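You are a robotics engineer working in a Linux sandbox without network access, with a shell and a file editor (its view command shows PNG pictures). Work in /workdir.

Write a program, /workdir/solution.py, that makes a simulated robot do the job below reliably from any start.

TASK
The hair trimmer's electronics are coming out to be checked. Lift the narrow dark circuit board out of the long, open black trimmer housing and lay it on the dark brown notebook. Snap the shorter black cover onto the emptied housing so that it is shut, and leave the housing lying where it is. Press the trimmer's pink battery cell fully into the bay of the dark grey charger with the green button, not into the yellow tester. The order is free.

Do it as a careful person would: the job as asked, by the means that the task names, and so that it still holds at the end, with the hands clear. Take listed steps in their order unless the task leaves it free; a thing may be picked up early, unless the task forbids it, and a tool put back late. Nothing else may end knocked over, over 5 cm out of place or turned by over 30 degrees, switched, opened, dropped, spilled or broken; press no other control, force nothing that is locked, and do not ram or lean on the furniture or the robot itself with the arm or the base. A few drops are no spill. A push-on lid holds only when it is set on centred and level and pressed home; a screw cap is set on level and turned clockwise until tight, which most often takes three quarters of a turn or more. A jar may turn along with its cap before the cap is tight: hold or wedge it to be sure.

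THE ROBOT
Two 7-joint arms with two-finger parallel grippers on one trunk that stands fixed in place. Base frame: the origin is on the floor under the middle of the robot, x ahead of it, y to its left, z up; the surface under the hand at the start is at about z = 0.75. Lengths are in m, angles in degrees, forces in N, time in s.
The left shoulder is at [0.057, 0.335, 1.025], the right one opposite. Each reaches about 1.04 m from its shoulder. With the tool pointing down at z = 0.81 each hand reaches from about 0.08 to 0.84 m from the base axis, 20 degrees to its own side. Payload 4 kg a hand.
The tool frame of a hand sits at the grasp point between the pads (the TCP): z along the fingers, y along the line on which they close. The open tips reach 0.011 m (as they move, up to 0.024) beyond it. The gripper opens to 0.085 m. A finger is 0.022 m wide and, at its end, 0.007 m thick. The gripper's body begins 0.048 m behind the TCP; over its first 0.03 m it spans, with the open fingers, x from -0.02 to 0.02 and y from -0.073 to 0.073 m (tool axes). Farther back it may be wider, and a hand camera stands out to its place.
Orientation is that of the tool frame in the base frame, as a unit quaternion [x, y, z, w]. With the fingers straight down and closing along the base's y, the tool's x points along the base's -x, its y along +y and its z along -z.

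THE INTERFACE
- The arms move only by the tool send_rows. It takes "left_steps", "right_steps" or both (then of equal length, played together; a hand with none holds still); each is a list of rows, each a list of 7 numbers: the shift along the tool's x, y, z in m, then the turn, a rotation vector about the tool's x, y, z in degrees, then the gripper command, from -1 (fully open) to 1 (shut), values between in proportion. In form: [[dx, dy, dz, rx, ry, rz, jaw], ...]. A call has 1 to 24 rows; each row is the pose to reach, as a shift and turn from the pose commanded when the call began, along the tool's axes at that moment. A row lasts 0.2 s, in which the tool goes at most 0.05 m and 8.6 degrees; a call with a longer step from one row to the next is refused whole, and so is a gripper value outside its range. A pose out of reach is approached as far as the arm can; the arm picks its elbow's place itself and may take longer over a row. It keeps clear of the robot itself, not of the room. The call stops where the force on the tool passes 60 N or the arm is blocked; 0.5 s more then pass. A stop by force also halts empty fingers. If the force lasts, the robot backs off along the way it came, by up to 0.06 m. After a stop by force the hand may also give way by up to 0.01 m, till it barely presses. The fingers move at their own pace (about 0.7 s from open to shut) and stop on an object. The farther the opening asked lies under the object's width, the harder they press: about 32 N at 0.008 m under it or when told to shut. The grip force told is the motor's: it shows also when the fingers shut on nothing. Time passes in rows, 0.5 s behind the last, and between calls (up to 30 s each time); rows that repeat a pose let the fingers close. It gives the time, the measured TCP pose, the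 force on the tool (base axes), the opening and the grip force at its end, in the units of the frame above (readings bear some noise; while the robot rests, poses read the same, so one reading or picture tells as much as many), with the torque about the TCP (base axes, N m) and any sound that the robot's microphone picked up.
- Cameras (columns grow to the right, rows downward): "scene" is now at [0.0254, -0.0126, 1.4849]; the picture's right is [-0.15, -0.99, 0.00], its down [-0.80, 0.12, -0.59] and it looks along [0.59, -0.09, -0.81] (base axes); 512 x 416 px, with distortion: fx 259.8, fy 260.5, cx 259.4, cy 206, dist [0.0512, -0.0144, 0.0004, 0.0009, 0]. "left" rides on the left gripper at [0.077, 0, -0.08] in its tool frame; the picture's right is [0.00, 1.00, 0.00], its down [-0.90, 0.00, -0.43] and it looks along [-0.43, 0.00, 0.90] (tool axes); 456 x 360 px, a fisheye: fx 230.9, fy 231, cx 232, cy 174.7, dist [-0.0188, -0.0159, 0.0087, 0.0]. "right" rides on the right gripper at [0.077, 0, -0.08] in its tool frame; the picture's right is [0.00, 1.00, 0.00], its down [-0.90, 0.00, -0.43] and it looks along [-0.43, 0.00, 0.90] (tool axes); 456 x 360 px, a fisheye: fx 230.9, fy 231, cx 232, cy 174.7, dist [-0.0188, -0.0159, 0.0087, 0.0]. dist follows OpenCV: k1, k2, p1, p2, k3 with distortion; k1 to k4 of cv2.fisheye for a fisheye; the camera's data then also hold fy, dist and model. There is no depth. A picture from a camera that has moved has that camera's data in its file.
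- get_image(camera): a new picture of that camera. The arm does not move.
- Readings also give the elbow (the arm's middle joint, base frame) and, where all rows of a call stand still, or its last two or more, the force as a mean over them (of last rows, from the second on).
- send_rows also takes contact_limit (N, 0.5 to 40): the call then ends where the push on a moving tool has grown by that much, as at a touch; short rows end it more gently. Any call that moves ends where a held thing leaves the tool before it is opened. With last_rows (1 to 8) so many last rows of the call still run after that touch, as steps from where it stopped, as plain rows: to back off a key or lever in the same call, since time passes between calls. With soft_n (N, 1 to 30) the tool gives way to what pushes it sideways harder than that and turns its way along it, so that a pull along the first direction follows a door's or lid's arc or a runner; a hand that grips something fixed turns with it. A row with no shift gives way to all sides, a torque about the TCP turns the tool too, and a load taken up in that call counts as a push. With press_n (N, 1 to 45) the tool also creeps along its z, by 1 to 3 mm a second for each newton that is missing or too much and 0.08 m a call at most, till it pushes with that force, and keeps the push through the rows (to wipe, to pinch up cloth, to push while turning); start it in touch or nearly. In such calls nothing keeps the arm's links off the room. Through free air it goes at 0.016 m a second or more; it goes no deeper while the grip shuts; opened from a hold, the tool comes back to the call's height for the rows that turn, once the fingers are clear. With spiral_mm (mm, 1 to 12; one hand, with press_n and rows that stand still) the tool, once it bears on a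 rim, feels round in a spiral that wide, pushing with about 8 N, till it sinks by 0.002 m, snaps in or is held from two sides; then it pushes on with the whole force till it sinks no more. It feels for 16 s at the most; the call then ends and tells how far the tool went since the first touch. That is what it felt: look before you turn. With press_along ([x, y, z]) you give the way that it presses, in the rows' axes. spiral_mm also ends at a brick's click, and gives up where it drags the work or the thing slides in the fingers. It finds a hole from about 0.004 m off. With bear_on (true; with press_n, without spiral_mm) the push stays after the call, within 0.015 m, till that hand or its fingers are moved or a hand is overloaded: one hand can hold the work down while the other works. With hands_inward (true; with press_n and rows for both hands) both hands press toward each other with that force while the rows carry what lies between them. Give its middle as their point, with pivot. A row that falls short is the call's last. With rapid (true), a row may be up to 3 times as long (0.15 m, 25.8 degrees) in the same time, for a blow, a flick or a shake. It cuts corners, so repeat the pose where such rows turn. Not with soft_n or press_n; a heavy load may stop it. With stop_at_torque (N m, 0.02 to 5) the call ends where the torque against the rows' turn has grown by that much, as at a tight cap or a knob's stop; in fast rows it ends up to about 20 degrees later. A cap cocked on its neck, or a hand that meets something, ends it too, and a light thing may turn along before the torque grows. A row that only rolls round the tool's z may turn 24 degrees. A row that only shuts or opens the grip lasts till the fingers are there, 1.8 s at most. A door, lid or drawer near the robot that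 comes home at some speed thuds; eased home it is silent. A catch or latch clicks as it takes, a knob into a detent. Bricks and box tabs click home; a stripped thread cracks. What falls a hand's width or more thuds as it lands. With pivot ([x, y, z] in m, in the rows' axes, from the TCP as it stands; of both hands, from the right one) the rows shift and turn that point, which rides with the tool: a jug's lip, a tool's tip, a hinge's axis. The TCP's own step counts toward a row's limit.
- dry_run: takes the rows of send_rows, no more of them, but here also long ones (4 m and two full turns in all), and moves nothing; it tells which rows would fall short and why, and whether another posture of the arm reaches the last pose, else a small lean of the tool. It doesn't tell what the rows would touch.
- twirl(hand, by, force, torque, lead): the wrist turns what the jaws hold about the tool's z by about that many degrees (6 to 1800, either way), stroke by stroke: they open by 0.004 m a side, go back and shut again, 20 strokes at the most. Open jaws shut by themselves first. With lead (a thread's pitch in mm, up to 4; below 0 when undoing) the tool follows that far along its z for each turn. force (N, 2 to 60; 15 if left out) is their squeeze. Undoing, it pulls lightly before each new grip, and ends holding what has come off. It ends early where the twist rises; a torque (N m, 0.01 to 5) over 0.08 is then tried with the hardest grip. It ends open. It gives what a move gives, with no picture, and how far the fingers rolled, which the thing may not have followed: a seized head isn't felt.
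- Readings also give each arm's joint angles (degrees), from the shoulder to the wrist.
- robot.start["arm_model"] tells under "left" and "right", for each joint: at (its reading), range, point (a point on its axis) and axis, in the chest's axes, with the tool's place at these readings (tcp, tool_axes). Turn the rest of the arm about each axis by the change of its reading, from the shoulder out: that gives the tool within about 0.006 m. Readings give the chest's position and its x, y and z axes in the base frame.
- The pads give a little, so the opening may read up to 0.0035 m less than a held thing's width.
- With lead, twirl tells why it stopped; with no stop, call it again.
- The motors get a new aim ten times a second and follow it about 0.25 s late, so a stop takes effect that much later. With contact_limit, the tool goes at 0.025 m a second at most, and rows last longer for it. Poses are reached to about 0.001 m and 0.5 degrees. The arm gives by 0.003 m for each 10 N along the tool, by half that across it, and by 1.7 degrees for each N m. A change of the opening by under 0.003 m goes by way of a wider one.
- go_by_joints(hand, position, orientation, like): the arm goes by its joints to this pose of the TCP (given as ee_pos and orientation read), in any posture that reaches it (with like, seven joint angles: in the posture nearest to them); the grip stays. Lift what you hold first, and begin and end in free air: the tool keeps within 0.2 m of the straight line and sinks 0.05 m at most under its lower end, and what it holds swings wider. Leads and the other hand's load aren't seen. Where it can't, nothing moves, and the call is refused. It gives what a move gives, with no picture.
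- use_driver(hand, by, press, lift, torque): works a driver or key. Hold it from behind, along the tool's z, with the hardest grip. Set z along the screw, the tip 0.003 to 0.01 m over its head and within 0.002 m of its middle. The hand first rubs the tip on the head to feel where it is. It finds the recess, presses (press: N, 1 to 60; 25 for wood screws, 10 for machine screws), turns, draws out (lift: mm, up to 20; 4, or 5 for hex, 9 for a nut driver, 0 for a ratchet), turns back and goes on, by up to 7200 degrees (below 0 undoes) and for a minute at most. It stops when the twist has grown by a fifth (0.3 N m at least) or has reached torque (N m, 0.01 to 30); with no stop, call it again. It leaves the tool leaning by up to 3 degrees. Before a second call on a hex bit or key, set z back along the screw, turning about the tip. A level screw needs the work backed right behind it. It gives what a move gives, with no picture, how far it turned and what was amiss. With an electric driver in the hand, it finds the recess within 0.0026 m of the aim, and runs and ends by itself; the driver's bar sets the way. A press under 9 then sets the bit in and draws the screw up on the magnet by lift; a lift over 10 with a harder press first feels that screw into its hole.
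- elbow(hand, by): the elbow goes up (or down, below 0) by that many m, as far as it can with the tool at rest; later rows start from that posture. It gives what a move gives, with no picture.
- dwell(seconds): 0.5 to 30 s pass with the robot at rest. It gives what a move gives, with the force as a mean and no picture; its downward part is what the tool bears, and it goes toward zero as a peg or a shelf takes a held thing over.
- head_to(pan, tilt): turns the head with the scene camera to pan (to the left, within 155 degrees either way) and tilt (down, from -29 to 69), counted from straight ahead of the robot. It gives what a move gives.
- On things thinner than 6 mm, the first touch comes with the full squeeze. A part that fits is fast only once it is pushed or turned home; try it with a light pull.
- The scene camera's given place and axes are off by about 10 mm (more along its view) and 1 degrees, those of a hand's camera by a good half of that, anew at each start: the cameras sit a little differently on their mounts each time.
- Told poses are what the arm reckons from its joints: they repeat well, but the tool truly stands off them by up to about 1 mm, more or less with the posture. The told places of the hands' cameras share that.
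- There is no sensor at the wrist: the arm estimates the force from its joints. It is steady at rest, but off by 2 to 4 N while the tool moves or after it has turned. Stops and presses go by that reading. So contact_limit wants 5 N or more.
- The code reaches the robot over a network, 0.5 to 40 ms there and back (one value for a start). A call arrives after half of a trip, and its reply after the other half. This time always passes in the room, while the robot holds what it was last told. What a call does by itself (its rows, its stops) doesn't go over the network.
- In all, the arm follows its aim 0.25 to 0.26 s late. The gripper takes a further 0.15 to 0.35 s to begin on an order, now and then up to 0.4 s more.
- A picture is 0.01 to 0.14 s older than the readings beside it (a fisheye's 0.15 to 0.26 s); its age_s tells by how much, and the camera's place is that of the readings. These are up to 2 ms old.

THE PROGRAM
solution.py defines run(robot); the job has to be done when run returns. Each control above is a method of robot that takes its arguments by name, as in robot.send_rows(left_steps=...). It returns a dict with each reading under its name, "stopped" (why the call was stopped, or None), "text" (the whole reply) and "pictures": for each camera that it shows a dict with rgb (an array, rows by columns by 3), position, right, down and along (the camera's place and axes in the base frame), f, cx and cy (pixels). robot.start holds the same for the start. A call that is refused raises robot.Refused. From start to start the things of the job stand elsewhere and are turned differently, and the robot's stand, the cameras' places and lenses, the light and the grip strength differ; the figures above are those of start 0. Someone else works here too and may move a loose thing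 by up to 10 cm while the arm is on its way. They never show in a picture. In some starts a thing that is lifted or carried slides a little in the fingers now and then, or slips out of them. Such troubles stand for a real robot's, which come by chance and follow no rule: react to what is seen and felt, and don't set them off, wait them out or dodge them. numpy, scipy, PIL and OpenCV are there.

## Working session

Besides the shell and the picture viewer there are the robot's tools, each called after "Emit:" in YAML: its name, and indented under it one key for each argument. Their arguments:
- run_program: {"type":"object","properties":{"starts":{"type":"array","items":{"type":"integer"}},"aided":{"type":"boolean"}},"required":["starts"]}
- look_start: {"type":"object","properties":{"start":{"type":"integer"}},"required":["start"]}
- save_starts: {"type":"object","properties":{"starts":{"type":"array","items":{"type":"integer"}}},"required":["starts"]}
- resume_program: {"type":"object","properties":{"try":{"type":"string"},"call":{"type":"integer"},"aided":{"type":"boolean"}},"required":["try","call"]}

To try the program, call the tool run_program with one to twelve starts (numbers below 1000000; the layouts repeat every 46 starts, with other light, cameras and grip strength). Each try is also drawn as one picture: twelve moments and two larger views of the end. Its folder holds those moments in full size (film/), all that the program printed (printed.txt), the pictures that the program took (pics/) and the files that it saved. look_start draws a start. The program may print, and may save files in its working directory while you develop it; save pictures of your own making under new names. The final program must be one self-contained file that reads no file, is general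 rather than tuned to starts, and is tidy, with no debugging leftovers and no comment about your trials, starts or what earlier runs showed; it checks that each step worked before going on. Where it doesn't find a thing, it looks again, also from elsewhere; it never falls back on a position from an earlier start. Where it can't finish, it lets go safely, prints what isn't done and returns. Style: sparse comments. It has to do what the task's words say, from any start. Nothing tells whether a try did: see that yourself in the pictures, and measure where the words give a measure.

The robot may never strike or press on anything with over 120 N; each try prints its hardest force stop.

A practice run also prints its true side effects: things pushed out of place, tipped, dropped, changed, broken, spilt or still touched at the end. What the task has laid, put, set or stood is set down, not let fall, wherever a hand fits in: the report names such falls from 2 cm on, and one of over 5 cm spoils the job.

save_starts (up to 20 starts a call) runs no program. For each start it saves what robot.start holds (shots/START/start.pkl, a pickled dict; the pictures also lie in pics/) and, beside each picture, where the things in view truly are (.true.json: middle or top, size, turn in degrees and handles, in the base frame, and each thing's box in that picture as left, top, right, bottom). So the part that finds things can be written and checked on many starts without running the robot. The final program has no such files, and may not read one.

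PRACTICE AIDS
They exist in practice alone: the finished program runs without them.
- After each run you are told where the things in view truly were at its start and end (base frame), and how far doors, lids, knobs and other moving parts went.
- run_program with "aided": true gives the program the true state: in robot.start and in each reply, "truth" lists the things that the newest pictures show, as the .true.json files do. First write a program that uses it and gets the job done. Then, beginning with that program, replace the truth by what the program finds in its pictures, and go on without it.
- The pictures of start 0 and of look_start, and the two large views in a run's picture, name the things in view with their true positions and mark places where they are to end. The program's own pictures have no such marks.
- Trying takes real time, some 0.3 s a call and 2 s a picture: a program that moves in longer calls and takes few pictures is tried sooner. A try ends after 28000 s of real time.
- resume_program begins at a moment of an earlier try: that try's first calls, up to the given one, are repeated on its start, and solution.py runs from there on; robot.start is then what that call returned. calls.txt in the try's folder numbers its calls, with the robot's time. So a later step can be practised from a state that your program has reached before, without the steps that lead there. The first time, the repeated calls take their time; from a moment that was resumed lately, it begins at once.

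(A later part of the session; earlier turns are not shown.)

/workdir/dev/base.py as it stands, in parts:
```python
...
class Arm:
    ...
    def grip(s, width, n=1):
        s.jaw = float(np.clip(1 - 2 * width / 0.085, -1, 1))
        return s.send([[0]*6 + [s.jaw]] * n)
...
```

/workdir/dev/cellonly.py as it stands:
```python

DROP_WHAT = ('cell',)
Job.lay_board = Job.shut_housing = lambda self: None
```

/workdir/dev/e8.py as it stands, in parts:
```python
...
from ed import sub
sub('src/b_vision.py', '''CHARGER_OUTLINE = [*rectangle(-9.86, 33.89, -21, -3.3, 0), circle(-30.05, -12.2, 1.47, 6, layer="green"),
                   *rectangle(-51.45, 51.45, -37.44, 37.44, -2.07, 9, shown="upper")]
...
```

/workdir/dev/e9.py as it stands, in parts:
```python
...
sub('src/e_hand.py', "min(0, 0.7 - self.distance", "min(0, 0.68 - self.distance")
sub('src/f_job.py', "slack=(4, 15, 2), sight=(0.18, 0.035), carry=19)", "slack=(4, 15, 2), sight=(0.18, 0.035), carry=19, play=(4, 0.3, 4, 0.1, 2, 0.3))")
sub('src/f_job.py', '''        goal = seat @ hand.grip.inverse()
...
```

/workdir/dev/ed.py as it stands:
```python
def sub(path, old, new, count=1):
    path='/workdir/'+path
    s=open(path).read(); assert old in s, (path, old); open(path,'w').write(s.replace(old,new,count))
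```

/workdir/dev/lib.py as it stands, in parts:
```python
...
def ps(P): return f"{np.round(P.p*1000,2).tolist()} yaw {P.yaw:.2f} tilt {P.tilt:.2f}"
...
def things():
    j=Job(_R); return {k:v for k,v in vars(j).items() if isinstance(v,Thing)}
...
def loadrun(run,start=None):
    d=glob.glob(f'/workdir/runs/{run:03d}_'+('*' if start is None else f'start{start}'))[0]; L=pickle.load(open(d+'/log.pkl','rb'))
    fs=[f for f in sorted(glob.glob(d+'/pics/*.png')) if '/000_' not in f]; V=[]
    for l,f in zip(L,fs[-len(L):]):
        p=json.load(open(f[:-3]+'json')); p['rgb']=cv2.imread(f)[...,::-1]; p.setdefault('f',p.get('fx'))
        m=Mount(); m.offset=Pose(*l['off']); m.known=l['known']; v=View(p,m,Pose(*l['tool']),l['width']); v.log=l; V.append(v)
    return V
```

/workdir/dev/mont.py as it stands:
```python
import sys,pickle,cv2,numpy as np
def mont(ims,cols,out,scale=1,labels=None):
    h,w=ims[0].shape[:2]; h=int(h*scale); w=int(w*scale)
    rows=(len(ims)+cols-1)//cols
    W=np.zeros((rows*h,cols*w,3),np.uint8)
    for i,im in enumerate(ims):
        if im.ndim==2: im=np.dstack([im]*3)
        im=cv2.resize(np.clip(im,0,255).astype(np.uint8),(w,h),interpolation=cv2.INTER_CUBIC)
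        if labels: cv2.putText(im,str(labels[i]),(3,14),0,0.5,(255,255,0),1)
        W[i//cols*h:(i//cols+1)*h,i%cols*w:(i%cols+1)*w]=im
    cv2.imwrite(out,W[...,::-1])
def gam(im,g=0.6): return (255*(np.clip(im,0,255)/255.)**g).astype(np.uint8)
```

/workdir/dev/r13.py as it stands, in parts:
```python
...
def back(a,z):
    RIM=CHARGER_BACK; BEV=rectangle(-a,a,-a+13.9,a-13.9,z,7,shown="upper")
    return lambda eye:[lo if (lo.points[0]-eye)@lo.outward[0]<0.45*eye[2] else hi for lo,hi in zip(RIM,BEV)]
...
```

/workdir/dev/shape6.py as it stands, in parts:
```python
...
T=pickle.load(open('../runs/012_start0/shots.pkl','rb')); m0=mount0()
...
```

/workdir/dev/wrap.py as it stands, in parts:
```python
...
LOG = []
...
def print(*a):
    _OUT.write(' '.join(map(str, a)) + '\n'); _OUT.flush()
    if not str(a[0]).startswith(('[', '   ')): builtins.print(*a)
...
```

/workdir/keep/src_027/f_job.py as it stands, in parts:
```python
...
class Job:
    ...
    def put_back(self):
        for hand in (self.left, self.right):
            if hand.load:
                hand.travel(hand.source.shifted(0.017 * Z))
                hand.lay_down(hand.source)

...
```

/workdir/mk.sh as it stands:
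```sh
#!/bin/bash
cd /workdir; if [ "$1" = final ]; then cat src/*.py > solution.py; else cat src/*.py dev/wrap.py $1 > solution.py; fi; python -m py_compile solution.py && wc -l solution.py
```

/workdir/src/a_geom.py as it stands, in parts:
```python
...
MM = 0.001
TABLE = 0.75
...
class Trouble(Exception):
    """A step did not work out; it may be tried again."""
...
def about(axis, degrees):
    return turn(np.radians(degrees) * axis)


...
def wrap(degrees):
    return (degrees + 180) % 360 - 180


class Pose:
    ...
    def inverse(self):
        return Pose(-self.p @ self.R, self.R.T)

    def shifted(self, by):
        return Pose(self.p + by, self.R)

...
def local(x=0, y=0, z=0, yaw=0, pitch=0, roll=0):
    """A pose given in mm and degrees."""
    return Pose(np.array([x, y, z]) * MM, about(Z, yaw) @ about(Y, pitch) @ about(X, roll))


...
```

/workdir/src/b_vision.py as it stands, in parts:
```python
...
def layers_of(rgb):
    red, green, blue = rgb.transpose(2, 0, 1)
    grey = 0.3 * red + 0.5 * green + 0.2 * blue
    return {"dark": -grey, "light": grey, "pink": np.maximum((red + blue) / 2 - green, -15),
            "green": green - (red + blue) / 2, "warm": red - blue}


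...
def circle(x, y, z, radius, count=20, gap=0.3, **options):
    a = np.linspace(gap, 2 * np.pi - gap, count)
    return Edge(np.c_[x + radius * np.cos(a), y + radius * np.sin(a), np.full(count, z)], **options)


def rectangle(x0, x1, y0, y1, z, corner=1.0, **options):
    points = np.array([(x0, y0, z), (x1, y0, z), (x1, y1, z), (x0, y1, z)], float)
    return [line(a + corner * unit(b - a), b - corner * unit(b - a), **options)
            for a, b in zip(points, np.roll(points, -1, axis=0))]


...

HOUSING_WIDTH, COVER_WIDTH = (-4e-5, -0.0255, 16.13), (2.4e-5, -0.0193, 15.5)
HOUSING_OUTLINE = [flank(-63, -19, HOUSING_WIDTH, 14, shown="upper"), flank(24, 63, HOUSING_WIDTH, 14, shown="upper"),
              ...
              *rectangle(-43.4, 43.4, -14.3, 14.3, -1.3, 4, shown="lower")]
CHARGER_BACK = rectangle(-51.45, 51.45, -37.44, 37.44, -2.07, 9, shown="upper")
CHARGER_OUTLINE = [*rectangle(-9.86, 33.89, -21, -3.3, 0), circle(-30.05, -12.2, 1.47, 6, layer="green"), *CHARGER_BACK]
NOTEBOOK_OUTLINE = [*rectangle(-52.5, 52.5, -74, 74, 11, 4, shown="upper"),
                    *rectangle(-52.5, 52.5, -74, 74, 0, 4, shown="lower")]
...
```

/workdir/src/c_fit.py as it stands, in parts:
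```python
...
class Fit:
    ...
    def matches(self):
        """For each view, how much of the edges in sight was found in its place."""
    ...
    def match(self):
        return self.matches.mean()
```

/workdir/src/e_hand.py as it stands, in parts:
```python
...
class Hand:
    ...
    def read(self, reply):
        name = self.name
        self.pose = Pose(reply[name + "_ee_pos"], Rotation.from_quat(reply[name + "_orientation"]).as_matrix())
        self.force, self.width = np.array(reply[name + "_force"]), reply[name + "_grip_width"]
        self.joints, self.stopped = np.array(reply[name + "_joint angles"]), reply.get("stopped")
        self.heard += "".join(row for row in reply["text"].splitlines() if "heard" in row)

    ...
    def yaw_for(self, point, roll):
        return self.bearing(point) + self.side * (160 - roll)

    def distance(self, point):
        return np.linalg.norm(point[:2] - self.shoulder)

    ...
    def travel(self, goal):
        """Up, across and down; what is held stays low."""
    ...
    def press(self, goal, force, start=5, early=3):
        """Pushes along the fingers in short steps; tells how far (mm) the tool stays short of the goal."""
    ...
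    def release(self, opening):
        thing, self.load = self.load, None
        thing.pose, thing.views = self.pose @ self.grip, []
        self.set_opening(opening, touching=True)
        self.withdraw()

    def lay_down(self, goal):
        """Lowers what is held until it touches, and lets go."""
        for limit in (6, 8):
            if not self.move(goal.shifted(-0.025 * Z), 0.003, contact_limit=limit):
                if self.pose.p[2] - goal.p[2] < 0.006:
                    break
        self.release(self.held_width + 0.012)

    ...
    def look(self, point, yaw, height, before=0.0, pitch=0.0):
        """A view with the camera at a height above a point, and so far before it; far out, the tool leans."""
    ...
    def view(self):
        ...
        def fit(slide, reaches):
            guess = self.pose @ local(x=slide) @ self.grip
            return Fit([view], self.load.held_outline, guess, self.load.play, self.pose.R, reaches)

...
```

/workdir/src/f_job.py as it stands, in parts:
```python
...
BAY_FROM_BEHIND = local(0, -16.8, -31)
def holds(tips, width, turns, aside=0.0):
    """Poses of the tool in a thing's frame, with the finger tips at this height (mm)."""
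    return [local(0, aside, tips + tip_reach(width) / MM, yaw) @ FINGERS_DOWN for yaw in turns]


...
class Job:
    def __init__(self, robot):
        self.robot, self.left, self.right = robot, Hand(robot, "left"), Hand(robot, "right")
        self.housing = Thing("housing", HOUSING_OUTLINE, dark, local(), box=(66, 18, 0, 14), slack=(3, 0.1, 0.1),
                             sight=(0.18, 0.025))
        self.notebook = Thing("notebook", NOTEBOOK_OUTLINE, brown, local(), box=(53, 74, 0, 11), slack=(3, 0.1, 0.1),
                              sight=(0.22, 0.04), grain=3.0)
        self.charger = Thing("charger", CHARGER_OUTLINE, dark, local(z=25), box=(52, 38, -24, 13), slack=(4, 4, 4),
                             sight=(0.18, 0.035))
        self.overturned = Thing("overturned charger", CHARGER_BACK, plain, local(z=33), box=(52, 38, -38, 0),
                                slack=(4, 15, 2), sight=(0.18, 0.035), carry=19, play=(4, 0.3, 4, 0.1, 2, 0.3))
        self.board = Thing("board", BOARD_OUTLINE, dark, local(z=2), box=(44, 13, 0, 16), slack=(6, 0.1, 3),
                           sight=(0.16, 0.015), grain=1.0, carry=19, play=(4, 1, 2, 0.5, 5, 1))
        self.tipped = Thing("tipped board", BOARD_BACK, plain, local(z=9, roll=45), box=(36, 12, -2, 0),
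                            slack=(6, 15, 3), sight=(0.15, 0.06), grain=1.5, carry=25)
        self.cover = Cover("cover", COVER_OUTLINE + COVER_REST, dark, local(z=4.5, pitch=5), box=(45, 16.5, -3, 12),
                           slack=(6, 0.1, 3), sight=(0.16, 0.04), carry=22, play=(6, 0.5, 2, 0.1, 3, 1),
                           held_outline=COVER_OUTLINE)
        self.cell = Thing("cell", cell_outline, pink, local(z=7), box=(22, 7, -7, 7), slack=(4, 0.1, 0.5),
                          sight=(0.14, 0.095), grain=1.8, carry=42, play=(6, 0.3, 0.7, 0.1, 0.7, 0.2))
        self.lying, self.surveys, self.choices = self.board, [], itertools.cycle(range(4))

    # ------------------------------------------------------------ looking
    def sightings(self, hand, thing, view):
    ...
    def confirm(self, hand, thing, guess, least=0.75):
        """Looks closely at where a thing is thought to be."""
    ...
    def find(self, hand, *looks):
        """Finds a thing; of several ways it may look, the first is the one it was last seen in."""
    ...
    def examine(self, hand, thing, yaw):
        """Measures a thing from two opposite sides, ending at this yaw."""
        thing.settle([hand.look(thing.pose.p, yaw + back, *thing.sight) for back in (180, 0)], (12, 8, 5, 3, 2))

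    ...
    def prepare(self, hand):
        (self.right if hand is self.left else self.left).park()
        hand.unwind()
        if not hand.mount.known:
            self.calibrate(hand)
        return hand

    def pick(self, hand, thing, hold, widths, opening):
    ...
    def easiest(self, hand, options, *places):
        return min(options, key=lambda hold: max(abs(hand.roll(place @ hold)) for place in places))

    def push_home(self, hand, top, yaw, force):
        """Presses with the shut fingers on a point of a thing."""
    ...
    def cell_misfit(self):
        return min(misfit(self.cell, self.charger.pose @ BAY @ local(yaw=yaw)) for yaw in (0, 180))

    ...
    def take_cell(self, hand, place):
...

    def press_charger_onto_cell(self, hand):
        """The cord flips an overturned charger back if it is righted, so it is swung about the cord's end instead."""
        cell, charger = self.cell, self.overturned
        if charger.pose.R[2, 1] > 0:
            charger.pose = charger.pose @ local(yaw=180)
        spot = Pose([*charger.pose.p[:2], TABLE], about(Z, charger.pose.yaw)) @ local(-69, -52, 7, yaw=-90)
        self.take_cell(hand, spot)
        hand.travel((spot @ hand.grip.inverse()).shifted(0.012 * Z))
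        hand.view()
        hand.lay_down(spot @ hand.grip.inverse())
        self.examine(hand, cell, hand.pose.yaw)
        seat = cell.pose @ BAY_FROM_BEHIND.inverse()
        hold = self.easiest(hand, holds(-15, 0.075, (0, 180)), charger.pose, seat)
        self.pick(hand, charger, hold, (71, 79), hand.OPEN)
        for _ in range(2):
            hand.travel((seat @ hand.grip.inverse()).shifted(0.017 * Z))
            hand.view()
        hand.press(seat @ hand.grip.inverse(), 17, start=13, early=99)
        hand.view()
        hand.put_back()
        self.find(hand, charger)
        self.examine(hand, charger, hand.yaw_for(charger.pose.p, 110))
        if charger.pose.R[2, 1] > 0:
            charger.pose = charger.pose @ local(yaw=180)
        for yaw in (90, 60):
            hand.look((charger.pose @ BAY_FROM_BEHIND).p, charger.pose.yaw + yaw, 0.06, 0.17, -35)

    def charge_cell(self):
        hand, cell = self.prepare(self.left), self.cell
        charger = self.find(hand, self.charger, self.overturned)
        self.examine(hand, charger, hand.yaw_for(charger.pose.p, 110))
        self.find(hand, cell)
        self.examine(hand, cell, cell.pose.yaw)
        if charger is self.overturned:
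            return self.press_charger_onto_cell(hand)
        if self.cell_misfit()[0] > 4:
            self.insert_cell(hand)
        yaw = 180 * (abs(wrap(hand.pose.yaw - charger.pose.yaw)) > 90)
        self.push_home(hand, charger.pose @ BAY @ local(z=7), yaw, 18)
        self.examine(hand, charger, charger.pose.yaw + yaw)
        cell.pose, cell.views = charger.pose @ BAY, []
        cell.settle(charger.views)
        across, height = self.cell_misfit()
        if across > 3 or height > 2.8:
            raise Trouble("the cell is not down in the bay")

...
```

View /workdir/dev/a.png

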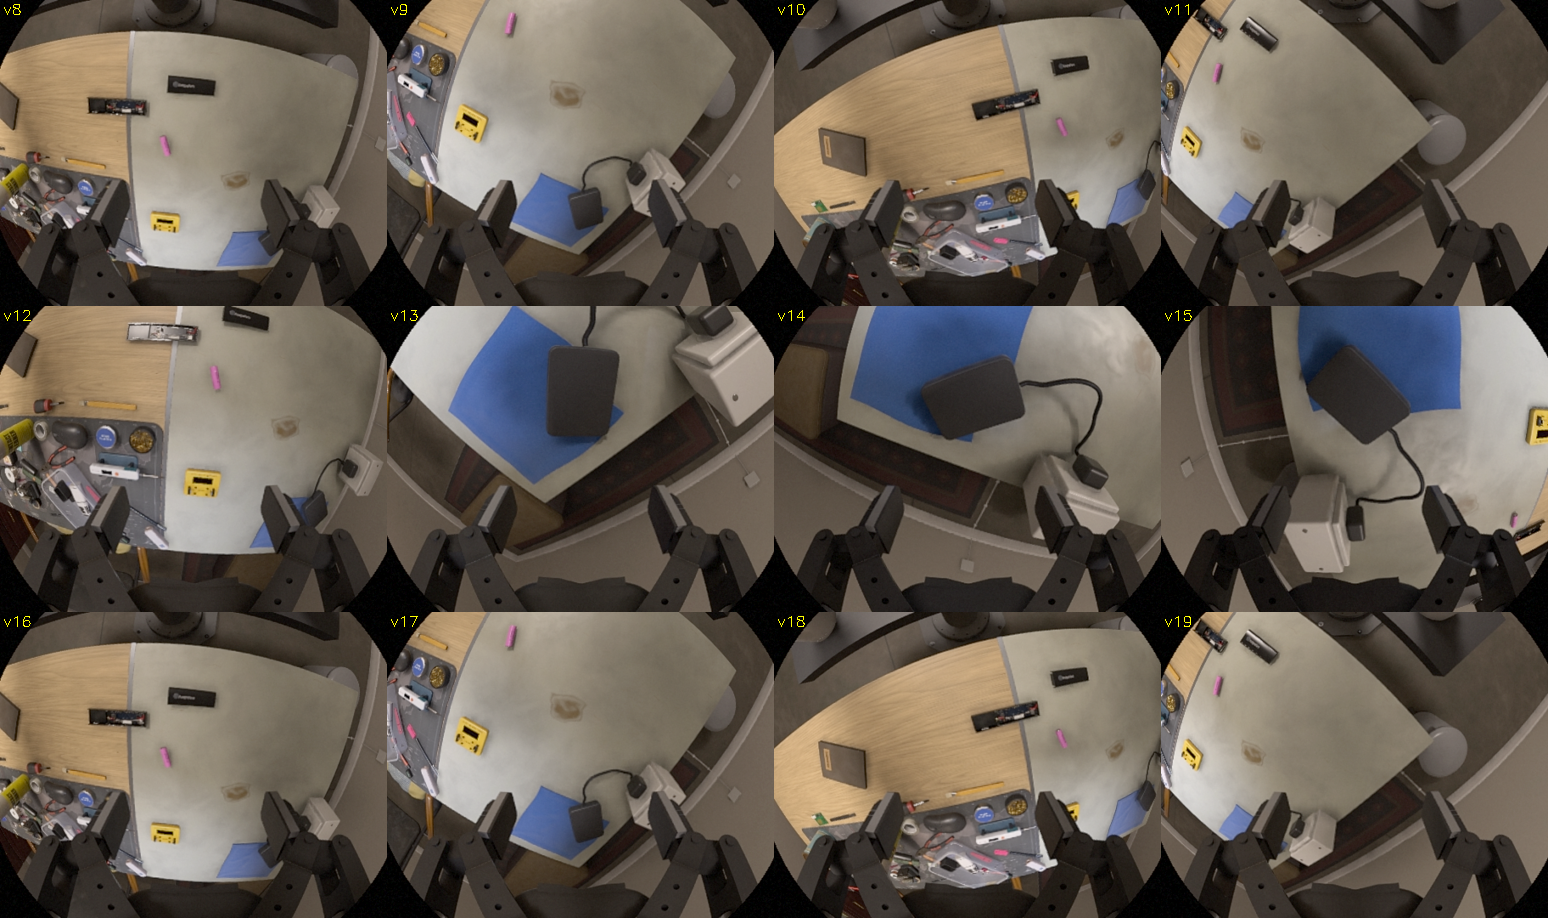

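```bash
cd /workdir/dev; python - <<'E'
from ed import sub
sub('src/b_vision.py','''CHARGER_BACK = rectangle(-51.45, 51.45, -37.44, 37.44, -2.07, 9, shown="upper")
CHARGER_OUTLINE = [*rectangle(-9.86, 33.89, -21, -3.3, 0), circle(-30.05, -12.2, 1.47, 6, layer="green"), *CHARGER_BACK]
''','''CHARGER_RIM = rectangle(-51.45, 51.45, -37.44, 37.44, -2.07, 9, shown="upper")
CHARGER_BEVEL = rectangle(-49.7, 49.7, -35.8, 35.8, 1.6, 7, shown="upper")
CHARGER_OUTLINE = [*rectangle(-9.86, 33.89, -21, -3.3, 0), circle(-30.05, -12.2, 1.47, 6, layer="green"), *CHARGER_RIM]
''')
sub('src/b_vision.py','''HOUSING_WIDTH, COVER_WIDTH =''','''def charger_back(eye):
    # Seen at a slant, a far rim is hidden by its bevel.
    return [rim if (rim.points[0] - eye) @ rim.outward[0] < 0.45 * eye[2] else bevel
            for rim, bevel in zip(CHARGER_RIM, CHARGER_BEVEL)]


HOUSING_WIDTH, COVER_WIDTH =''')
sub('src/f_job.py','CHARGER_BACK, plain','charger_back, plain')
E
cat > r14.py <<'E'
from lib import *
import lib
V=loadrun(41,5); T=things(); o=T['overturned']
old=layers_of
def relayer(k):
    for v in V:
        L=old(v.rgb); r,g,b=v.rgb.transpose(2,0,1); L['dark']=-np.maximum(L['light'],k*b); v.layers=L
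for k in (0,0.85,1.0):
    relayer(k); print('k',k)
    for i in (9,13,14,15,38,39,40,54,55,56,71,72,73,85,95):
        o.pose=None
        s=o.sightings(V[i])[0]; f=o.fit([V[i]],s[1])
        print('  ',i,round(s[0],2),ps(s[1]),f.match.round(2))
    for I,P in (((39,40),Pose([.778,.4496,.785],about(Z,38.4)@about(X,-15))),((55,56),Pose([.7867,.4266,.7877],about(Z,22.2)@about(X,-15))),((72,73),Pose([.7867,.4266,.7877],about(Z,22.2)@about(X,-15)))):
        f=o.fit([V[i] for i in I],P,(12,8,5,3,2)); print(I,ps(f.pose),f.matches.round(2),(f.shifts/MM).round(1).tolist())
E
python r14.py
```

```text
k 0
   9 0.92 [782.06, 454.45, 782.86] yaw 39.19 tilt 15.53 1.0
   13 0.73 [784.46, 450.93, 787.54] yaw -140.96 tilt 6.12 0.68
   14 0.68 [778.42, 450.01, 786.14] yaw -141.30 tilt 18.43 0.68
   15 0.65 [777.53, 452.34, 783.13] yaw -139.89 tilt 22.43 0.65
   38 0.75 [785.29, 451.25, 786.98] yaw 38.98 tilt 4.77 0.66
   39 0.76 [778.27, 449.4, 784.42] yaw 38.30 tilt 16.69 0.76
   40 0.61 [905.86, 569.5, 782.8] yaw -179.70 tilt 4.37 0.6
   54 0.66 [740.42, 573.02, 783.12] yaw -179.62 tilt 0.80 0.66
   55 0.58 [788.75, 426.29, 784.97] yaw 21.10 tilt 14.07 0.61
   56 0.6 [790.04, 427.26, 785.61] yaw 23.66 tilt 11.03 0.92
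   71 0.68 [737.59, 574.98, 783.32] yaw -179.80 tilt 0.61 0.68
   72 0.59 [788.65, 426.42, 785.0] yaw 21.06 tilt 14.45 0.59
   73 0.75 [791.71, 428.14, 784.87] yaw 24.55 tilt 9.66 0.93
   85 0.69 [724.01, 572.78, 783.15] yaw -179.71 tilt 0.14 0.69
   95 0.55 [786.82, 427.81, 785.05] yaw 16.94 tilt 9.35 0.59
(39, 40) [778.03, 449.64, 784.72] yaw 38.41 tilt 17.04 [0.76 0.68] [[0.3, -0.0, -0.1], [-0.3, 0.0, 0.1]]
(55, 56) [786.76, 426.5, 787.55] yaw 22.13 tilt 16.50 [0.6  0.91] [[0.2, 0.1, -0.2], [-0.2, -0.1, 0.2]]
(72, 73) [786.66, 426.66, 787.7] yaw 22.09 tilt 16.82 [0.58 0.9 ] [[0.3, 0.1, -0.2], [-0.3, -0.1, 0.2]]
k 0.85
   9 0.92 [782.06, 454.5, 782.86] yaw 39.14 tilt 15.77 1.0
   13 1.0 [779.03, 450.25, 785.05] yaw 38.78 tilt 14.91 0.98
   14 0.78 [778.49, 449.8, 785.72] yaw -141.35 tilt 17.45 0.78
   15 0.7 [777.34, 452.02, 782.64] yaw -140.07 tilt 21.70 0.7
   38 0.98 [779.81, 450.26, 784.73] yaw 38.79 tilt 14.28 0.94
   39 0.83 [778.71, 449.85, 785.61] yaw 38.43 tilt 17.13 0.83
   40 0.62 [785.09, 451.35, 782.77] yaw 39.13 tilt 3.47 0.62
   54 0.99 [786.54, 426.04, 788.34] yaw 22.08 tilt 15.33 0.99
   55 0.73 [788.71, 426.23, 785.3] yaw -159.07 tilt 13.63 0.77
   56 0.99 [786.78, 425.98, 788.38] yaw -157.74 tilt 14.94 0.98
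   71 0.99 [786.58, 426.1, 788.14] yaw 22.11 tilt 15.43 0.99
   72 0.72 [788.68, 426.37, 785.27] yaw 20.92 tilt 14.13 0.72
   73 0.99 [786.59, 426.26, 788.37] yaw -157.74 tilt 15.56 0.98
   85 0.87 [788.7, 428.01, 783.01] yaw -166.43 tilt 14.16 0.87
   95 0.94 [789.16, 427.91, 782.97] yaw 13.66 tilt 13.60 1.0
(39, 40) [778.22, 449.72, 785.66] yaw 38.47 tilt 17.22 [0.83 0.98] [[0.5, 0.1, -0.2], [-0.5, -0.1, 0.2]]
(55, 56) [786.77, 426.39, 787.88] yaw 22.05 tilt 16.15 [0.9  0.98] [[0.2, 0.1, -0.1], [-0.2, -0.1, 0.1]]
(72, 73) [786.69, 426.59, 787.85] yaw 22.03 tilt 16.57 [0.77 0.98] [[0.3, 0.1, -0.1], [-0.3, -0.1, 0.1]]
k 1.0
   9 0.92 [782.0, 454.37, 782.85] yaw 39.05 tilt 15.75 1.0
   13 1.0 [778.86, 450.29, 785.03] yaw 38.78 tilt 15.48 1.0
   14 0.89 [778.62, 449.7, 785.83] yaw -141.31 tilt 17.06 0.89
   15 0.87 [777.4, 451.54, 782.6] yaw -140.39 tilt 20.58 0.87
   38 1.0 [779.73, 450.3, 784.62] yaw 38.79 tilt 14.61 1.0
   39 0.97 [778.66, 449.81, 785.35] yaw 38.42 tilt 17.08 0.97
   40 0.63 [784.37, 451.45, 782.08] yaw 39.03 tilt 3.87 0.63
   54 0.99 [786.58, 425.93, 788.44] yaw -157.65 tilt 15.14 0.99
   55 0.78 [788.64, 426.23, 785.25] yaw -159.04 tilt 13.70 0.82
   56 0.99 [786.78, 426.0, 788.26] yaw -157.75 tilt 15.17 0.98
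   71 0.99 [786.59, 426.14, 787.89] yaw 22.09 tilt 15.78 0.99
   72 0.76 [788.59, 426.38, 785.23] yaw 20.95 tilt 14.24 0.79
   73 0.99 [786.58, 426.3, 788.24] yaw -157.76 tilt 15.81 0.98
   85 0.88 [788.65, 428.03, 783.0] yaw 13.48 tilt 14.44 0.91
   95 0.94 [789.13, 427.9, 782.97] yaw 13.55 tilt 13.90 1.0
(39, 40) [778.23, 449.73, 785.47] yaw 38.48 tilt 17.17 [0.97 0.98] [[0.4, 0.1, -0.2], [-0.4, -0.1, 0.2]]
(55, 56) [786.78, 426.4, 787.79] yaw 22.04 tilt 16.23 [0.95 0.98] [[0.2, 0.1, -0.2], [-0.2, -0.1, 0.2]]
(72, 73) [786.69, 426.61, 787.76] yaw 22.01 tilt 16.66 [0.87 0.98] [[0.3, 0.1, -0.1], [-0.3, -0.1, 0.1]]
```

```bash
cd /workdir; for r in 041 042 043; do echo == $r; cut -c1-230 runs/${r}_start57/log.txt | tail -22; done; cat dev/x7.py; cd dev; python - <<'E'
from lib import *
A=loadrun(41,57)
mont([gam(v.rgb,0.6) for v in A[25:34]],3,'a.png',1,[f'v{i}' for i in range(25,34)])
E
```

```text
== 041
[64 v15] confirm overturned charger True from (661.2 282.3 785.0) y172.4 t14.8 -> (660.9 282.1 783.6) y172.7 t14.2 [0.87, 0.87, 0.0]
[72 v17]    settle overturned charger (660.9 282.4 783.1) y172.4 t14.6 m[0.88, 0.91] sh0.19
[76 v18] confirm cell True from (257.6 138.1 757.7) y10.7 t0.0 -> (258.3 136.4 759.2) y10.4 t0.1 [1.0, 1.0, 0.53]
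[88 v20]    settle cell (258.5 136.4 758.6) y10.5 t0.3 m[1.0, 1.0] sh0.25
[93 v21]    settle cell (258.5 136.3 758.7) y-169.4 t0.6 m[1.0, 1.0, 1.0] sh0.40
[97 v21] pick cell w0.0139 j [28.0, 28.0, -22.0, 136.0, 32.0, 21.0, 92.0]
[102 v22]    grip cell (1.1 -0.5 20.7) r[-0.1, -0.3, -179.9] m0.96 w0.0139
[103 v22]    left stopped=stopped in row 7 (left hand): the force on the tool changed by as much as was asked; the commanded pose now lies on the row's line, as far along as the tool got [] at (585.6 240.6 779.5) y82.5 t0.1 j [5.0
[105 v22] lay_down goal (585.4 241.1 777.7) y82.3 t0.2
[118 v24]    settle cell (582.8 239.8 758.5) y-97.4 t0.3 m[1.0, 0.99] sh0.13
[127 v25] pick overturned charger w0.076 j [-1.0, 53.0, 4.0, 71.0, -21.0, 58.0, 22.0]
[131 v26]    grip overturned charger (-1.4 -0.7 -0.4) r[-0.5, -0.3, 179.9] m0.96 w0.076
[134 v27]    grip overturned charger (-1.0 -0.7 0.4) r[-0.6, -0.3, 179.9] m0.96 w0.076
[144 v27] press short 9.9 heard ''  802.4:-4 801.2:-3 800.9:-3 800.7:0 800.5:2 800.5:5 800.3:9 800.1:9 799.8:11
[146 v28]    grip overturned charger (-0.8 -0.7 -0.2) r[-2.1, -0.4, 180.0] m0.98 w0.076
[150 v28]    left stopped=stopped in row 8 (left hand): the force on the tool changed by as much as was asked; the commanded pose now lies on the row's line, as far along as the tool got [] at (658.1 282.9 783.4) y172.4 t14.5 j [-
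[152 v28] lay_down goal (658.0 282.5 783.0) y172.4 t14.7
[157 v29] confirm overturned charger True from (657.4 283.7 783.4) y-7.8 t14.7 -> (663.6 279.4 782.8) y164.7 t14.4 [0.85, 0.85, 0.85]
[165 v31]    settle overturned charger (664.0 279.4 782.9) y164.5 t15.1 m[0.91, 0.87] sh0.33
[176 v33]    park left range [[-27.0, -1.0, -66.0, 35.0, -30.0, 16.0, -94.0], [76.0, 61.0, 37.0, 137.0, 47.0, 90.0, 149.0]]
[177 v33]    park right range [[-46.0, 1.0, -48.0, 75.0, 1.0, 74.0, 141.0], [-10.0, 33.0, -37.0, 105.0, 24.0, 84.0, 145.0]]
Not done: the cover is not on the housing.
== 042
d -1.2 12.3:2(-1) 11.9:2(0) 11.1:2(-1) 10.9:3(-0) 10.7:6(-0) 10.8:6(-1) 10.7:9(1) 10.6:9(-0) 10.6:10(-1)
d -2.4 13.3:1(-0) 12.2:2(-1) 10.7:2(-1) 9.8:2(-1) 9.3:2(-1) 7.8:3(-0) 7.2:3(0) 7.1:4(0) 6.7:5(-1) 6.1:7(1) 5.9:6(1) 5.5:8(2) 5.1:11(1)
== 043
d -2.4 13.4:1(-0) 11.7:1(2) 11.1:1(-0) 10.9:2(-0) 10.7:5(-0) 10.9:4(-0) 10.8:8(1) 10.8:9(0) 10.7:10(1) 10.7:12(-0) 10.5:13(-1) 10.3:16(0)
def _run(robot):
    job = Job(robot); h = job.left; h.opening = 0.0
    ax = about(Z, -97.4)[:, 0]
    top = h.pose
    for d in OFFSETS:
        goal = top.shifted(-0.017 * Z - d * MM * ax)
        h.go(goal.shifted(0.017 * Z)); STATE.pop('trace', 0)
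        free = h.force
        h.move(goal @ local(z=-14), 0.004, touching=True); tr = []
        for depth in np.arange(-13, 14, 1.0):
            h.move(goal @ local(z=depth), touching=True)
            e = goal.inverse()(h.pose.p) / MM; f = h.force - free
            tr.append(f"{-e[2]:.1f}:{f[2]:.0f}({f@ax:.0f})")
            if f[2] > (LIMIT if e[2] < -3 else 12): break
        print('d', d, ' '.join(tr))
        h.go(goal.shifted(0.017 * Z), 0.005)
        if -e[2] < 3: break
    h.go(top.shifted(0.04 * Z + 0.04 * X))
```

View /workdir/dev/a.png

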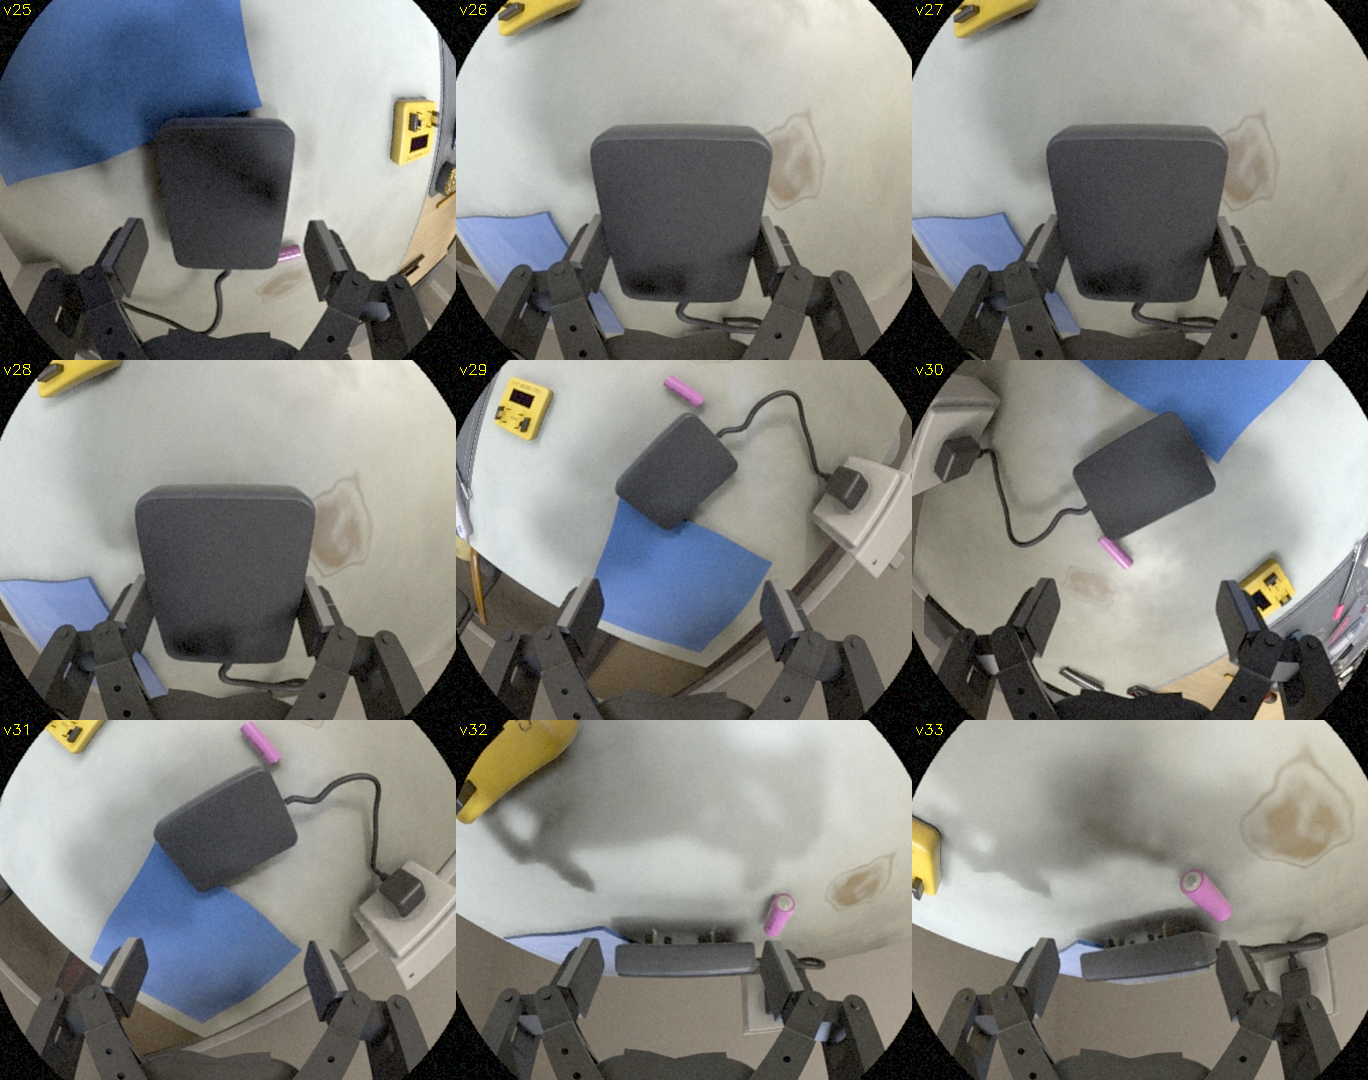

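```bash
cd /workdir/dev; python - <<'E'
from ed import sub
import re
sub('src/b_vision.py','''    return {"dark": -grey, "light": grey, "pink": np.maximum((red + blue) / 2 - green, -15),
''','''    return {"dark": -np.maximum(grey, 0.95 * blue), "light": grey, "pink": np.maximum((red + blue) / 2 - green, -15),
''')
s=open('/workdir/src/f_job.py').read()
a=s.index('    def press_charger_onto_cell'); b=s.index('        if self.cell_misfit()[0] > 4:')
s=s[:a]+'''    def find_charger(self, hand):
        self.dock = self.find(hand, self.dock, self.overturned if self.dock is self.charger else self.charger)
        self.examine(hand, self.dock, hand.yaw_for(self.dock.pose.p, 110))
        if self.dock is self.overturned and self.dock.pose.R[2, 1] > 0:
            # Face down it rests on its bay, which raises that side.
            self.dock.pose = self.dock.pose @ local(yaw=180)
        self.home = self.home or self.dock.pose

    def take_charger(self, hand):
        hold = self.easiest(hand, holds(-15, 0.075, (0, 180)), self.overturned.pose)
        self.pick(hand, self.overturned, hold, (71, 79), hand.OPEN)
        hand.source = self.home @ hold

    def press_charger_onto_cell(self, hand):
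        """A charger that its cord keeps face down is pressed onto the cell, and then put back."""
        cell, charger = self.cell, self.overturned
        spot = Pose([*self.home.p[:2], TABLE], about(Z, self.home.yaw)) @ local(y=-66, z=7)
        self.take_cell(hand, spot)
        hand.travel((spot @ hand.grip.inverse()).shifted(0.012 * Z))
        hand.view()
        hand.lay_down(spot @ hand.grip.inverse())
        self.examine(hand, cell, hand.pose.yaw)
        seat = cell.pose @ BAY_FROM_BEHIND.inverse()
        self.take_charger(hand)
        for _ in range(2):
            hand.travel((seat @ hand.grip.inverse()).shifted(0.017 * Z))
            hand.view()
        hand.press(seat @ hand.grip.inverse(), 12, start=13, early=99)
        hand.view()
        hand.release(hand.OPEN)
        self.find_charger(hand)
        self.push_home(hand, charger.pose @ local(y=-8), 180 * (abs(wrap(hand.pose.yaw - charger.pose.yaw)) > 90), 22)
        self.find_charger(hand)
        self.take_charger(hand)
        hand.put_back()
        self.find_charger(hand)
        if self.confirm(hand, cell, cell.pose) or charger.pose.tilt > self.home.tilt + 4:
            raise Trouble("the cell is not up in the bay")

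    def charge_cell(self):
        hand, cell, charger = self.prepare(self.left), self.cell, self.charger
        self.find_charger(hand)
        self.find(hand, cell)
        self.examine(hand, cell, cell.pose.yaw)
        if self.dock is self.overturned:
            self.press_charger_onto_cell(hand)
            return
'''+s[b:]
s=s.replace('''        self.lying, self.surveys, self.choices = self.board, [], itertools.cycle(range(4))
''','''        self.lying, self.dock, self.home = self.board, self.charger, None
        self.surveys, self.choices = [], itertools.cycle(range(4))
''')
open('/workdir/src/f_job.py','w').write(s)
open('sidelook.py','w').write('''
_pc = Job.press_charger_onto_cell
def _pc2(self, hand):
    _pc(self, hand)
    bay = self.overturned.pose @ BAY_FROM_BEHIND
    for skew in (90, 50, 30):
        if hand.distance((bay @ local(yaw=skew) @ local(-270)).p) < 0.7:
            try: hand.look(bay.p, bay.yaw + skew, 0.06, 0.15, -35)
            except Trouble: pass
            break
    print(f"   side view v{len(LOG)-1}")
Job.press_charger_onto_cell = _pc2
_att = Job.attempt
Job.attempt = lambda self, step, tries=2: _att(self, step, tries)
''')
E
cd ..; ./mk.sh "dev/cellonly.py dev/sidelook.py"
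```

```text
1218 solution.py
```

Emit:
run_program:
  starts: [57,11,5]

```text
start 57: the program ran to its end; ended at 463 s after 301 calls; force stops 0; side effects: none; picture: runs/044_start57/film.png
truly, at the start (base frame, m): circuit board middle [0.37, -0.028, 0.76], turned 90.0 degrees; dark notebook middle [0.289, -0.438, 0.755], turned -131.0 degrees; trimmer housing middle [0.37, -0.049, 0.757], turned 90.0 degrees; battery cell middle [0.258, 0.137, 0.757], turned -170.0 degrees; cell charger bay top [0.658, 0.26, 0.764], turned -7.0 degrees; flux tin lid middle [0.584, -0.148, 0.768], turned 90.0 degrees; flux brush middle [0.518, -0.153, 0.754], turned -92.0 degrees; computer mouse middle [0.585, -0.25, 0.772], turned 174.0 degrees; flux tin middle [0.584, -0.148, 0.761], turned 90.0 degrees; contact cleaner nozzle middle [0.584, -0.416, 0.964], slid to -0.0 (shut 0.0, open 0.003); cordless soldering iron middle [0.654, -0.1, 0.784], turned 90.0 degrees; brass wool pot middle [0.584, -0.068, 0.766], turned 90.0 degrees; stubby screwdriver middle [0.518, -0.31, 0.766], turned 95.0 degrees; contact cleaner can middle [0.584, -0.408, 0.853], turned 90.0 degrees; soldering iron stand middle [0.654, -0.128, 0.77], turned 90.0 degrees; clear tape roll middle [0.582, -0.348, 0.762], turned 90.0 degrees
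truly, at the end (base frame, m): circuit board middle [0.37, -0.028, 0.76], turned 90.0 degrees; dark notebook middle [0.289, -0.438, 0.755], turned -131.0 degrees; trimmer housing middle [0.37, -0.049, 0.757], turned 90.0 degrees; battery cell middle [0.66, 0.259, 0.757], turned -1.0 degrees; cell charger bay top [0.66, 0.26, 0.764], turned -1.0 degrees; contact cleaner nozzle middle [0.584, -0.416, 0.964], slid to -0.0 (shut 0.0, open 0.003); contact cleaner can middle [0.584, -0.408, 0.853], turned 90.0 degrees; notebook cover middle [0.289, -0.438, 0.761], turned to -0.0 degrees (shut 0.0, open 178.0); cell charger plug middle [0.575, 0.427, 0.806], turned 0.0 degrees; stubby screwdriver middle [0.518, -0.31, 0.766], turned 95.0 degrees; cell charger cord middle [0.562, 0.345, 0.769]; clear tape roll middle [0.582, -0.348, 0.762], turned 90.0 degrees; computer mouse middle [0.585, -0.25, 0.772], turned 174.0 degrees; stiff cleaning brush middle [0.522, -0.582, 0.754], turned 93.0 degrees; trimmer cover middle [0.32, 0.101, 0.758], turned 90.0 degrees; flux brush middle [0.518, -0.153, 0.754], turned -92.0 degrees
truly, parts that move: contact cleaner nozzle slides from 0 (shut) to 3 (open) mm: -0 at the start, -0 to -0 on the way, -0 at the end; notebook cover turns from 0 (shut) to 178 (open) degrees: -0 at the start, -0 to -0 on the way, -0 at the end; trimmer power button slides from 0 (shut) to 1 (open) mm: -0 at the start, -0 to -0 on the way, -0 at the end; circuit board spring contact slides from -1 (shut) to 2 (open) mm: -0.6 at the start, -0.6 to -0.6 on the way, -0.6 at the end; motor spring clip slides from -1 (shut) to 1 (open) mm: -0.6 at the start, -0.6 to -0.6 on the way, -0.6 at the end; soldering iron button slides from 0 (shut) to 1 (open) mm: -0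 at the start, -0 to -0 on the way, -0 at the end; cell tester spring contact slides from -1 (shut) to 2 (open) mm: -0.6 at the start, -0.6 to -0.6 on the way, -0.6 at the end
Setback: the overturned charger has been moved.
Not done: the cover is not on the housing.

start 11: the program ran to its end; ended at 358 s after 233 calls; force stops 0; side effects: none; picture: runs/044_start11/film.png
truly, at the start (base frame, m): circuit board middle [0.37, -0.028, 0.76], turned 90.0 degrees; dark notebook middle [0.289, -0.438, 0.755], turned -131.0 degrees; trimmer housing middle [0.37, -0.049, 0.757], turned 90.0 degrees; battery cell middle [0.258, 0.137, 0.757], turned -170.0 degrees; cell charger bay top [0.658, 0.26, 0.764], turned -7.0 degrees; cell charger cord middle [0.562, 0.348, 0.772]; contact cleaner nozzle middle [0.584, -0.416, 0.964], slid to -0.0 (shut 0.0, open 0.003); cell charger plug middle [0.575, 0.427, 0.806], turned 0.0 degrees; cell charger middle [0.66, 0.278, 0.765], turned -7.0 degrees; flux tin lid middle [0.584, -0.148, 0.768], turned 90.0 degrees; flux brush middle [0.518, -0.153, 0.754], turned -92.0 degrees; computer mouse middle [0.585, -0.25, 0.772], turned 174.0 degrees; flux tin middle [0.584, -0.148, 0.761], turned 90.0 degrees; cordless soldering iron middle [0.654, -0.1, 0.784], turned 90.0 degrees; brass wool pot middle [0.584, -0.068, 0.766], turned 90.0 degrees; contact cleaner can middle [0.584, -0.408, 0.853], turned 90.0 degrees
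truly, at the end (base frame, m): circuit board middle [0.37, -0.028, 0.76], turned 90.0 degrees; dark notebook middle [0.289, -0.438, 0.755], turned -131.0 degrees; trimmer housing middle [0.37, -0.049, 0.757], turned 90.0 degrees; battery cell middle [0.66, 0.259, 0.757], turned -2.0 degrees; cell charger bay top [0.659, 0.26, 0.764], turned -2.0 degrees; contact cleaner nozzle middle [0.584, -0.416, 0.964], slid to -0.0 (shut 0.0, open 0.003); contact cleaner can middle [0.584, -0.408, 0.853], turned 90.0 degrees; notebook cover middle [0.289, -0.438, 0.761], turned to -0.0 degrees (shut 0.0, open 178.0); cell charger plug middle [0.575, 0.427, 0.806], turned 0.0 degrees; stubby screwdriver middle [0.518, -0.31, 0.766], turned 95.0 degrees; cell charger cord middle [0.561, 0.345, 0.769]; clear tape roll middle [0.582, -0.348, 0.762], turned 90.0 degrees; computer mouse middle [0.585, -0.25, 0.772], turned 174.0 degrees; stiff cleaning brush middle [0.522, -0.582, 0.754], turned 93.0 degrees; trimmer cover middle [0.32, 0.101, 0.758], turned 90.0 degrees; flux brush middle [0.518, -0.153, 0.754], turned -92.0 degrees
truly, parts that move: contact cleaner nozzle slides from 0 (shut) to 3 (open) mm: -0 at the start, -0 to -0 on the way, -0 at the end; notebook cover turns from 0 (shut) to 178 (open) degrees: -0 at the start, -0 to -0 on the way, -0 at the end; trimmer power button slides from 0 (shut) to 1 (open) mm: -0 at the start, -0 to -0 on the way, -0 at the end; circuit board spring contact slides from -1 (shut) to 2 (open) mm: -0.6 at the start, -0.6 to -0.6 on the way, -0.6 at the end; motor spring clip slides from -1 (shut) to 1 (open) mm: -0.6 at the start, -0.6 to -0.6 on the way, -0.6 at the end; soldering iron button slides from 0 (shut) to 1 (open) mm: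 -0 at the start, -0 to -0 on the way, -0 at the end; cell tester spring contact slides from -1 (shut) to 2 (open) mm: -0.6 at the start, -0.6 to -0.6 on the way, -0.6 at the end
Not done: the cover is not on the housing.

start 5: the program ran to its end; ended at 286 s after 156 calls; force stops 0; side effects: none; picture: runs/044_start5/film.png
truly, at the start (base frame, m): circuit board middle [0.42, 0.022, 0.76], turned 90.0 degrees; dark notebook middle [0.415, -0.405, 0.755], turned 151.0 degrees; trimmer housing middle [0.42, 0.001, 0.757], turned 90.0 degrees; battery cell middle [0.497, 0.11, 0.757], turned 18.0 degrees; cell charger bay top [0.793, 0.433, 0.767], turned 39.0 degrees; flux brush middle [0.568, -0.103, 0.754], turned -92.0 degrees; flux tin lid middle [0.634, -0.098, 0.768], turned 90.0 degrees; flux tin middle [0.634, -0.098, 0.761], turned 90.0 degrees; computer mouse middle [0.635, -0.2, 0.772], turned 174.0 degrees; contact cleaner nozzle middle [0.634, -0.366, 0.964], slid to -0.0 (shut 0.0, open 0.003); brass wool pot middle [0.634, -0.018, 0.766], turned 90.0 degrees; trimmer cover middle [0.37, 0.151, 0.758], turned 90.0 degrees; cordless soldering iron middle [0.704, -0.05, 0.784], turned 90.0 degrees; stubby screwdriver middle [0.568, -0.26, 0.766], turned 95.0 degrees; trimmer power button middle [0.369, 0.122, 0.761], slid to -0.0 (shut 0.0, open 0.001); circuit board spring contact middle [0.417, 0.003, 0.759], slid to -0.0006 (shut -0.001, open 0.002)
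truly, at the end (base frame, m): circuit board middle [0.42, 0.022, 0.76], turned 90.0 degrees; dark notebook middle [0.415, -0.405, 0.755], turned 151.0 degrees; trimmer housing middle [0.42, 0.001, 0.757], turned 90.0 degrees; battery cell middle [0.497, 0.111, 0.757], turned 18.0 degrees; cell charger bay top [0.793, 0.433, 0.767], turned 39.0 degrees; contact cleaner nozzle middle [0.634, -0.366, 0.964], slid to -0.0 (shut 0.0, open 0.003); notebook cover middle [0.415, -0.405, 0.761], turned to -0.0 degrees (shut 0.0, open 178.0); contact cleaner can middle [0.634, -0.358, 0.853], turned 90.0 degrees; trimmer cover middle [0.37, 0.151, 0.758], turned 90.0 degrees; cell charger plug middle [0.625, 0.477, 0.806], turned 0.0 degrees; stubby screwdriver middle [0.568, -0.26, 0.766], turned 95.0 degrees; trimmer power button middle [0.369, 0.122, 0.761], slid to -0.0 (shut 0.0, open 0.001); stiff cleaning brush middle [0.572, -0.532, 0.754], turned 93.0 degrees; clear tape roll middle [0.632, -0.298, 0.762], turned 90.0 degrees; cell charger cord middle [0.663, 0.415, 0.779]; computer mouse middle [0.635, -0.2, 0.772], turned 174.0 degrees
truly, parts that move: contact cleaner nozzle slides from 0 (shut) to 3 (open) mm: -0 at the start, -0 to -0 on the way, -0 at the end; trimmer power button slides from 0 (shut) to 1 (open) mm: -0 at the start, -0 to -0 on the way, -0 at the end; circuit board spring contact slides from -1 (shut) to 2 (open) mm: -0.6 at the start, -0.6 to -0.6 on the way, -0.6 at the end; notebook cover turns from 0 (shut) to 178 (open) degrees: -0 at the start, -0 to -0 on the way, -0 at the end; motor spring clip slides from -1 (shut) to 1 (open) mm: -0.6 at the start, -0.6 to -0.6 on the way, -0.6 at the end; soldering iron button slides from 0 (shut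) to 1 (open) mm: -0 at the start, -0 to -0 on the way, -0 at the end; circuit board button slides from 0 (shut) to 0 (open) mm: -0 at the start, -0 to -0 on the way, -0 at the end
Setback: the left hand does not get there.
Setback: the left hand does not get there.
Not done: the cell is not in the charger; the cover is not on the housing.
```

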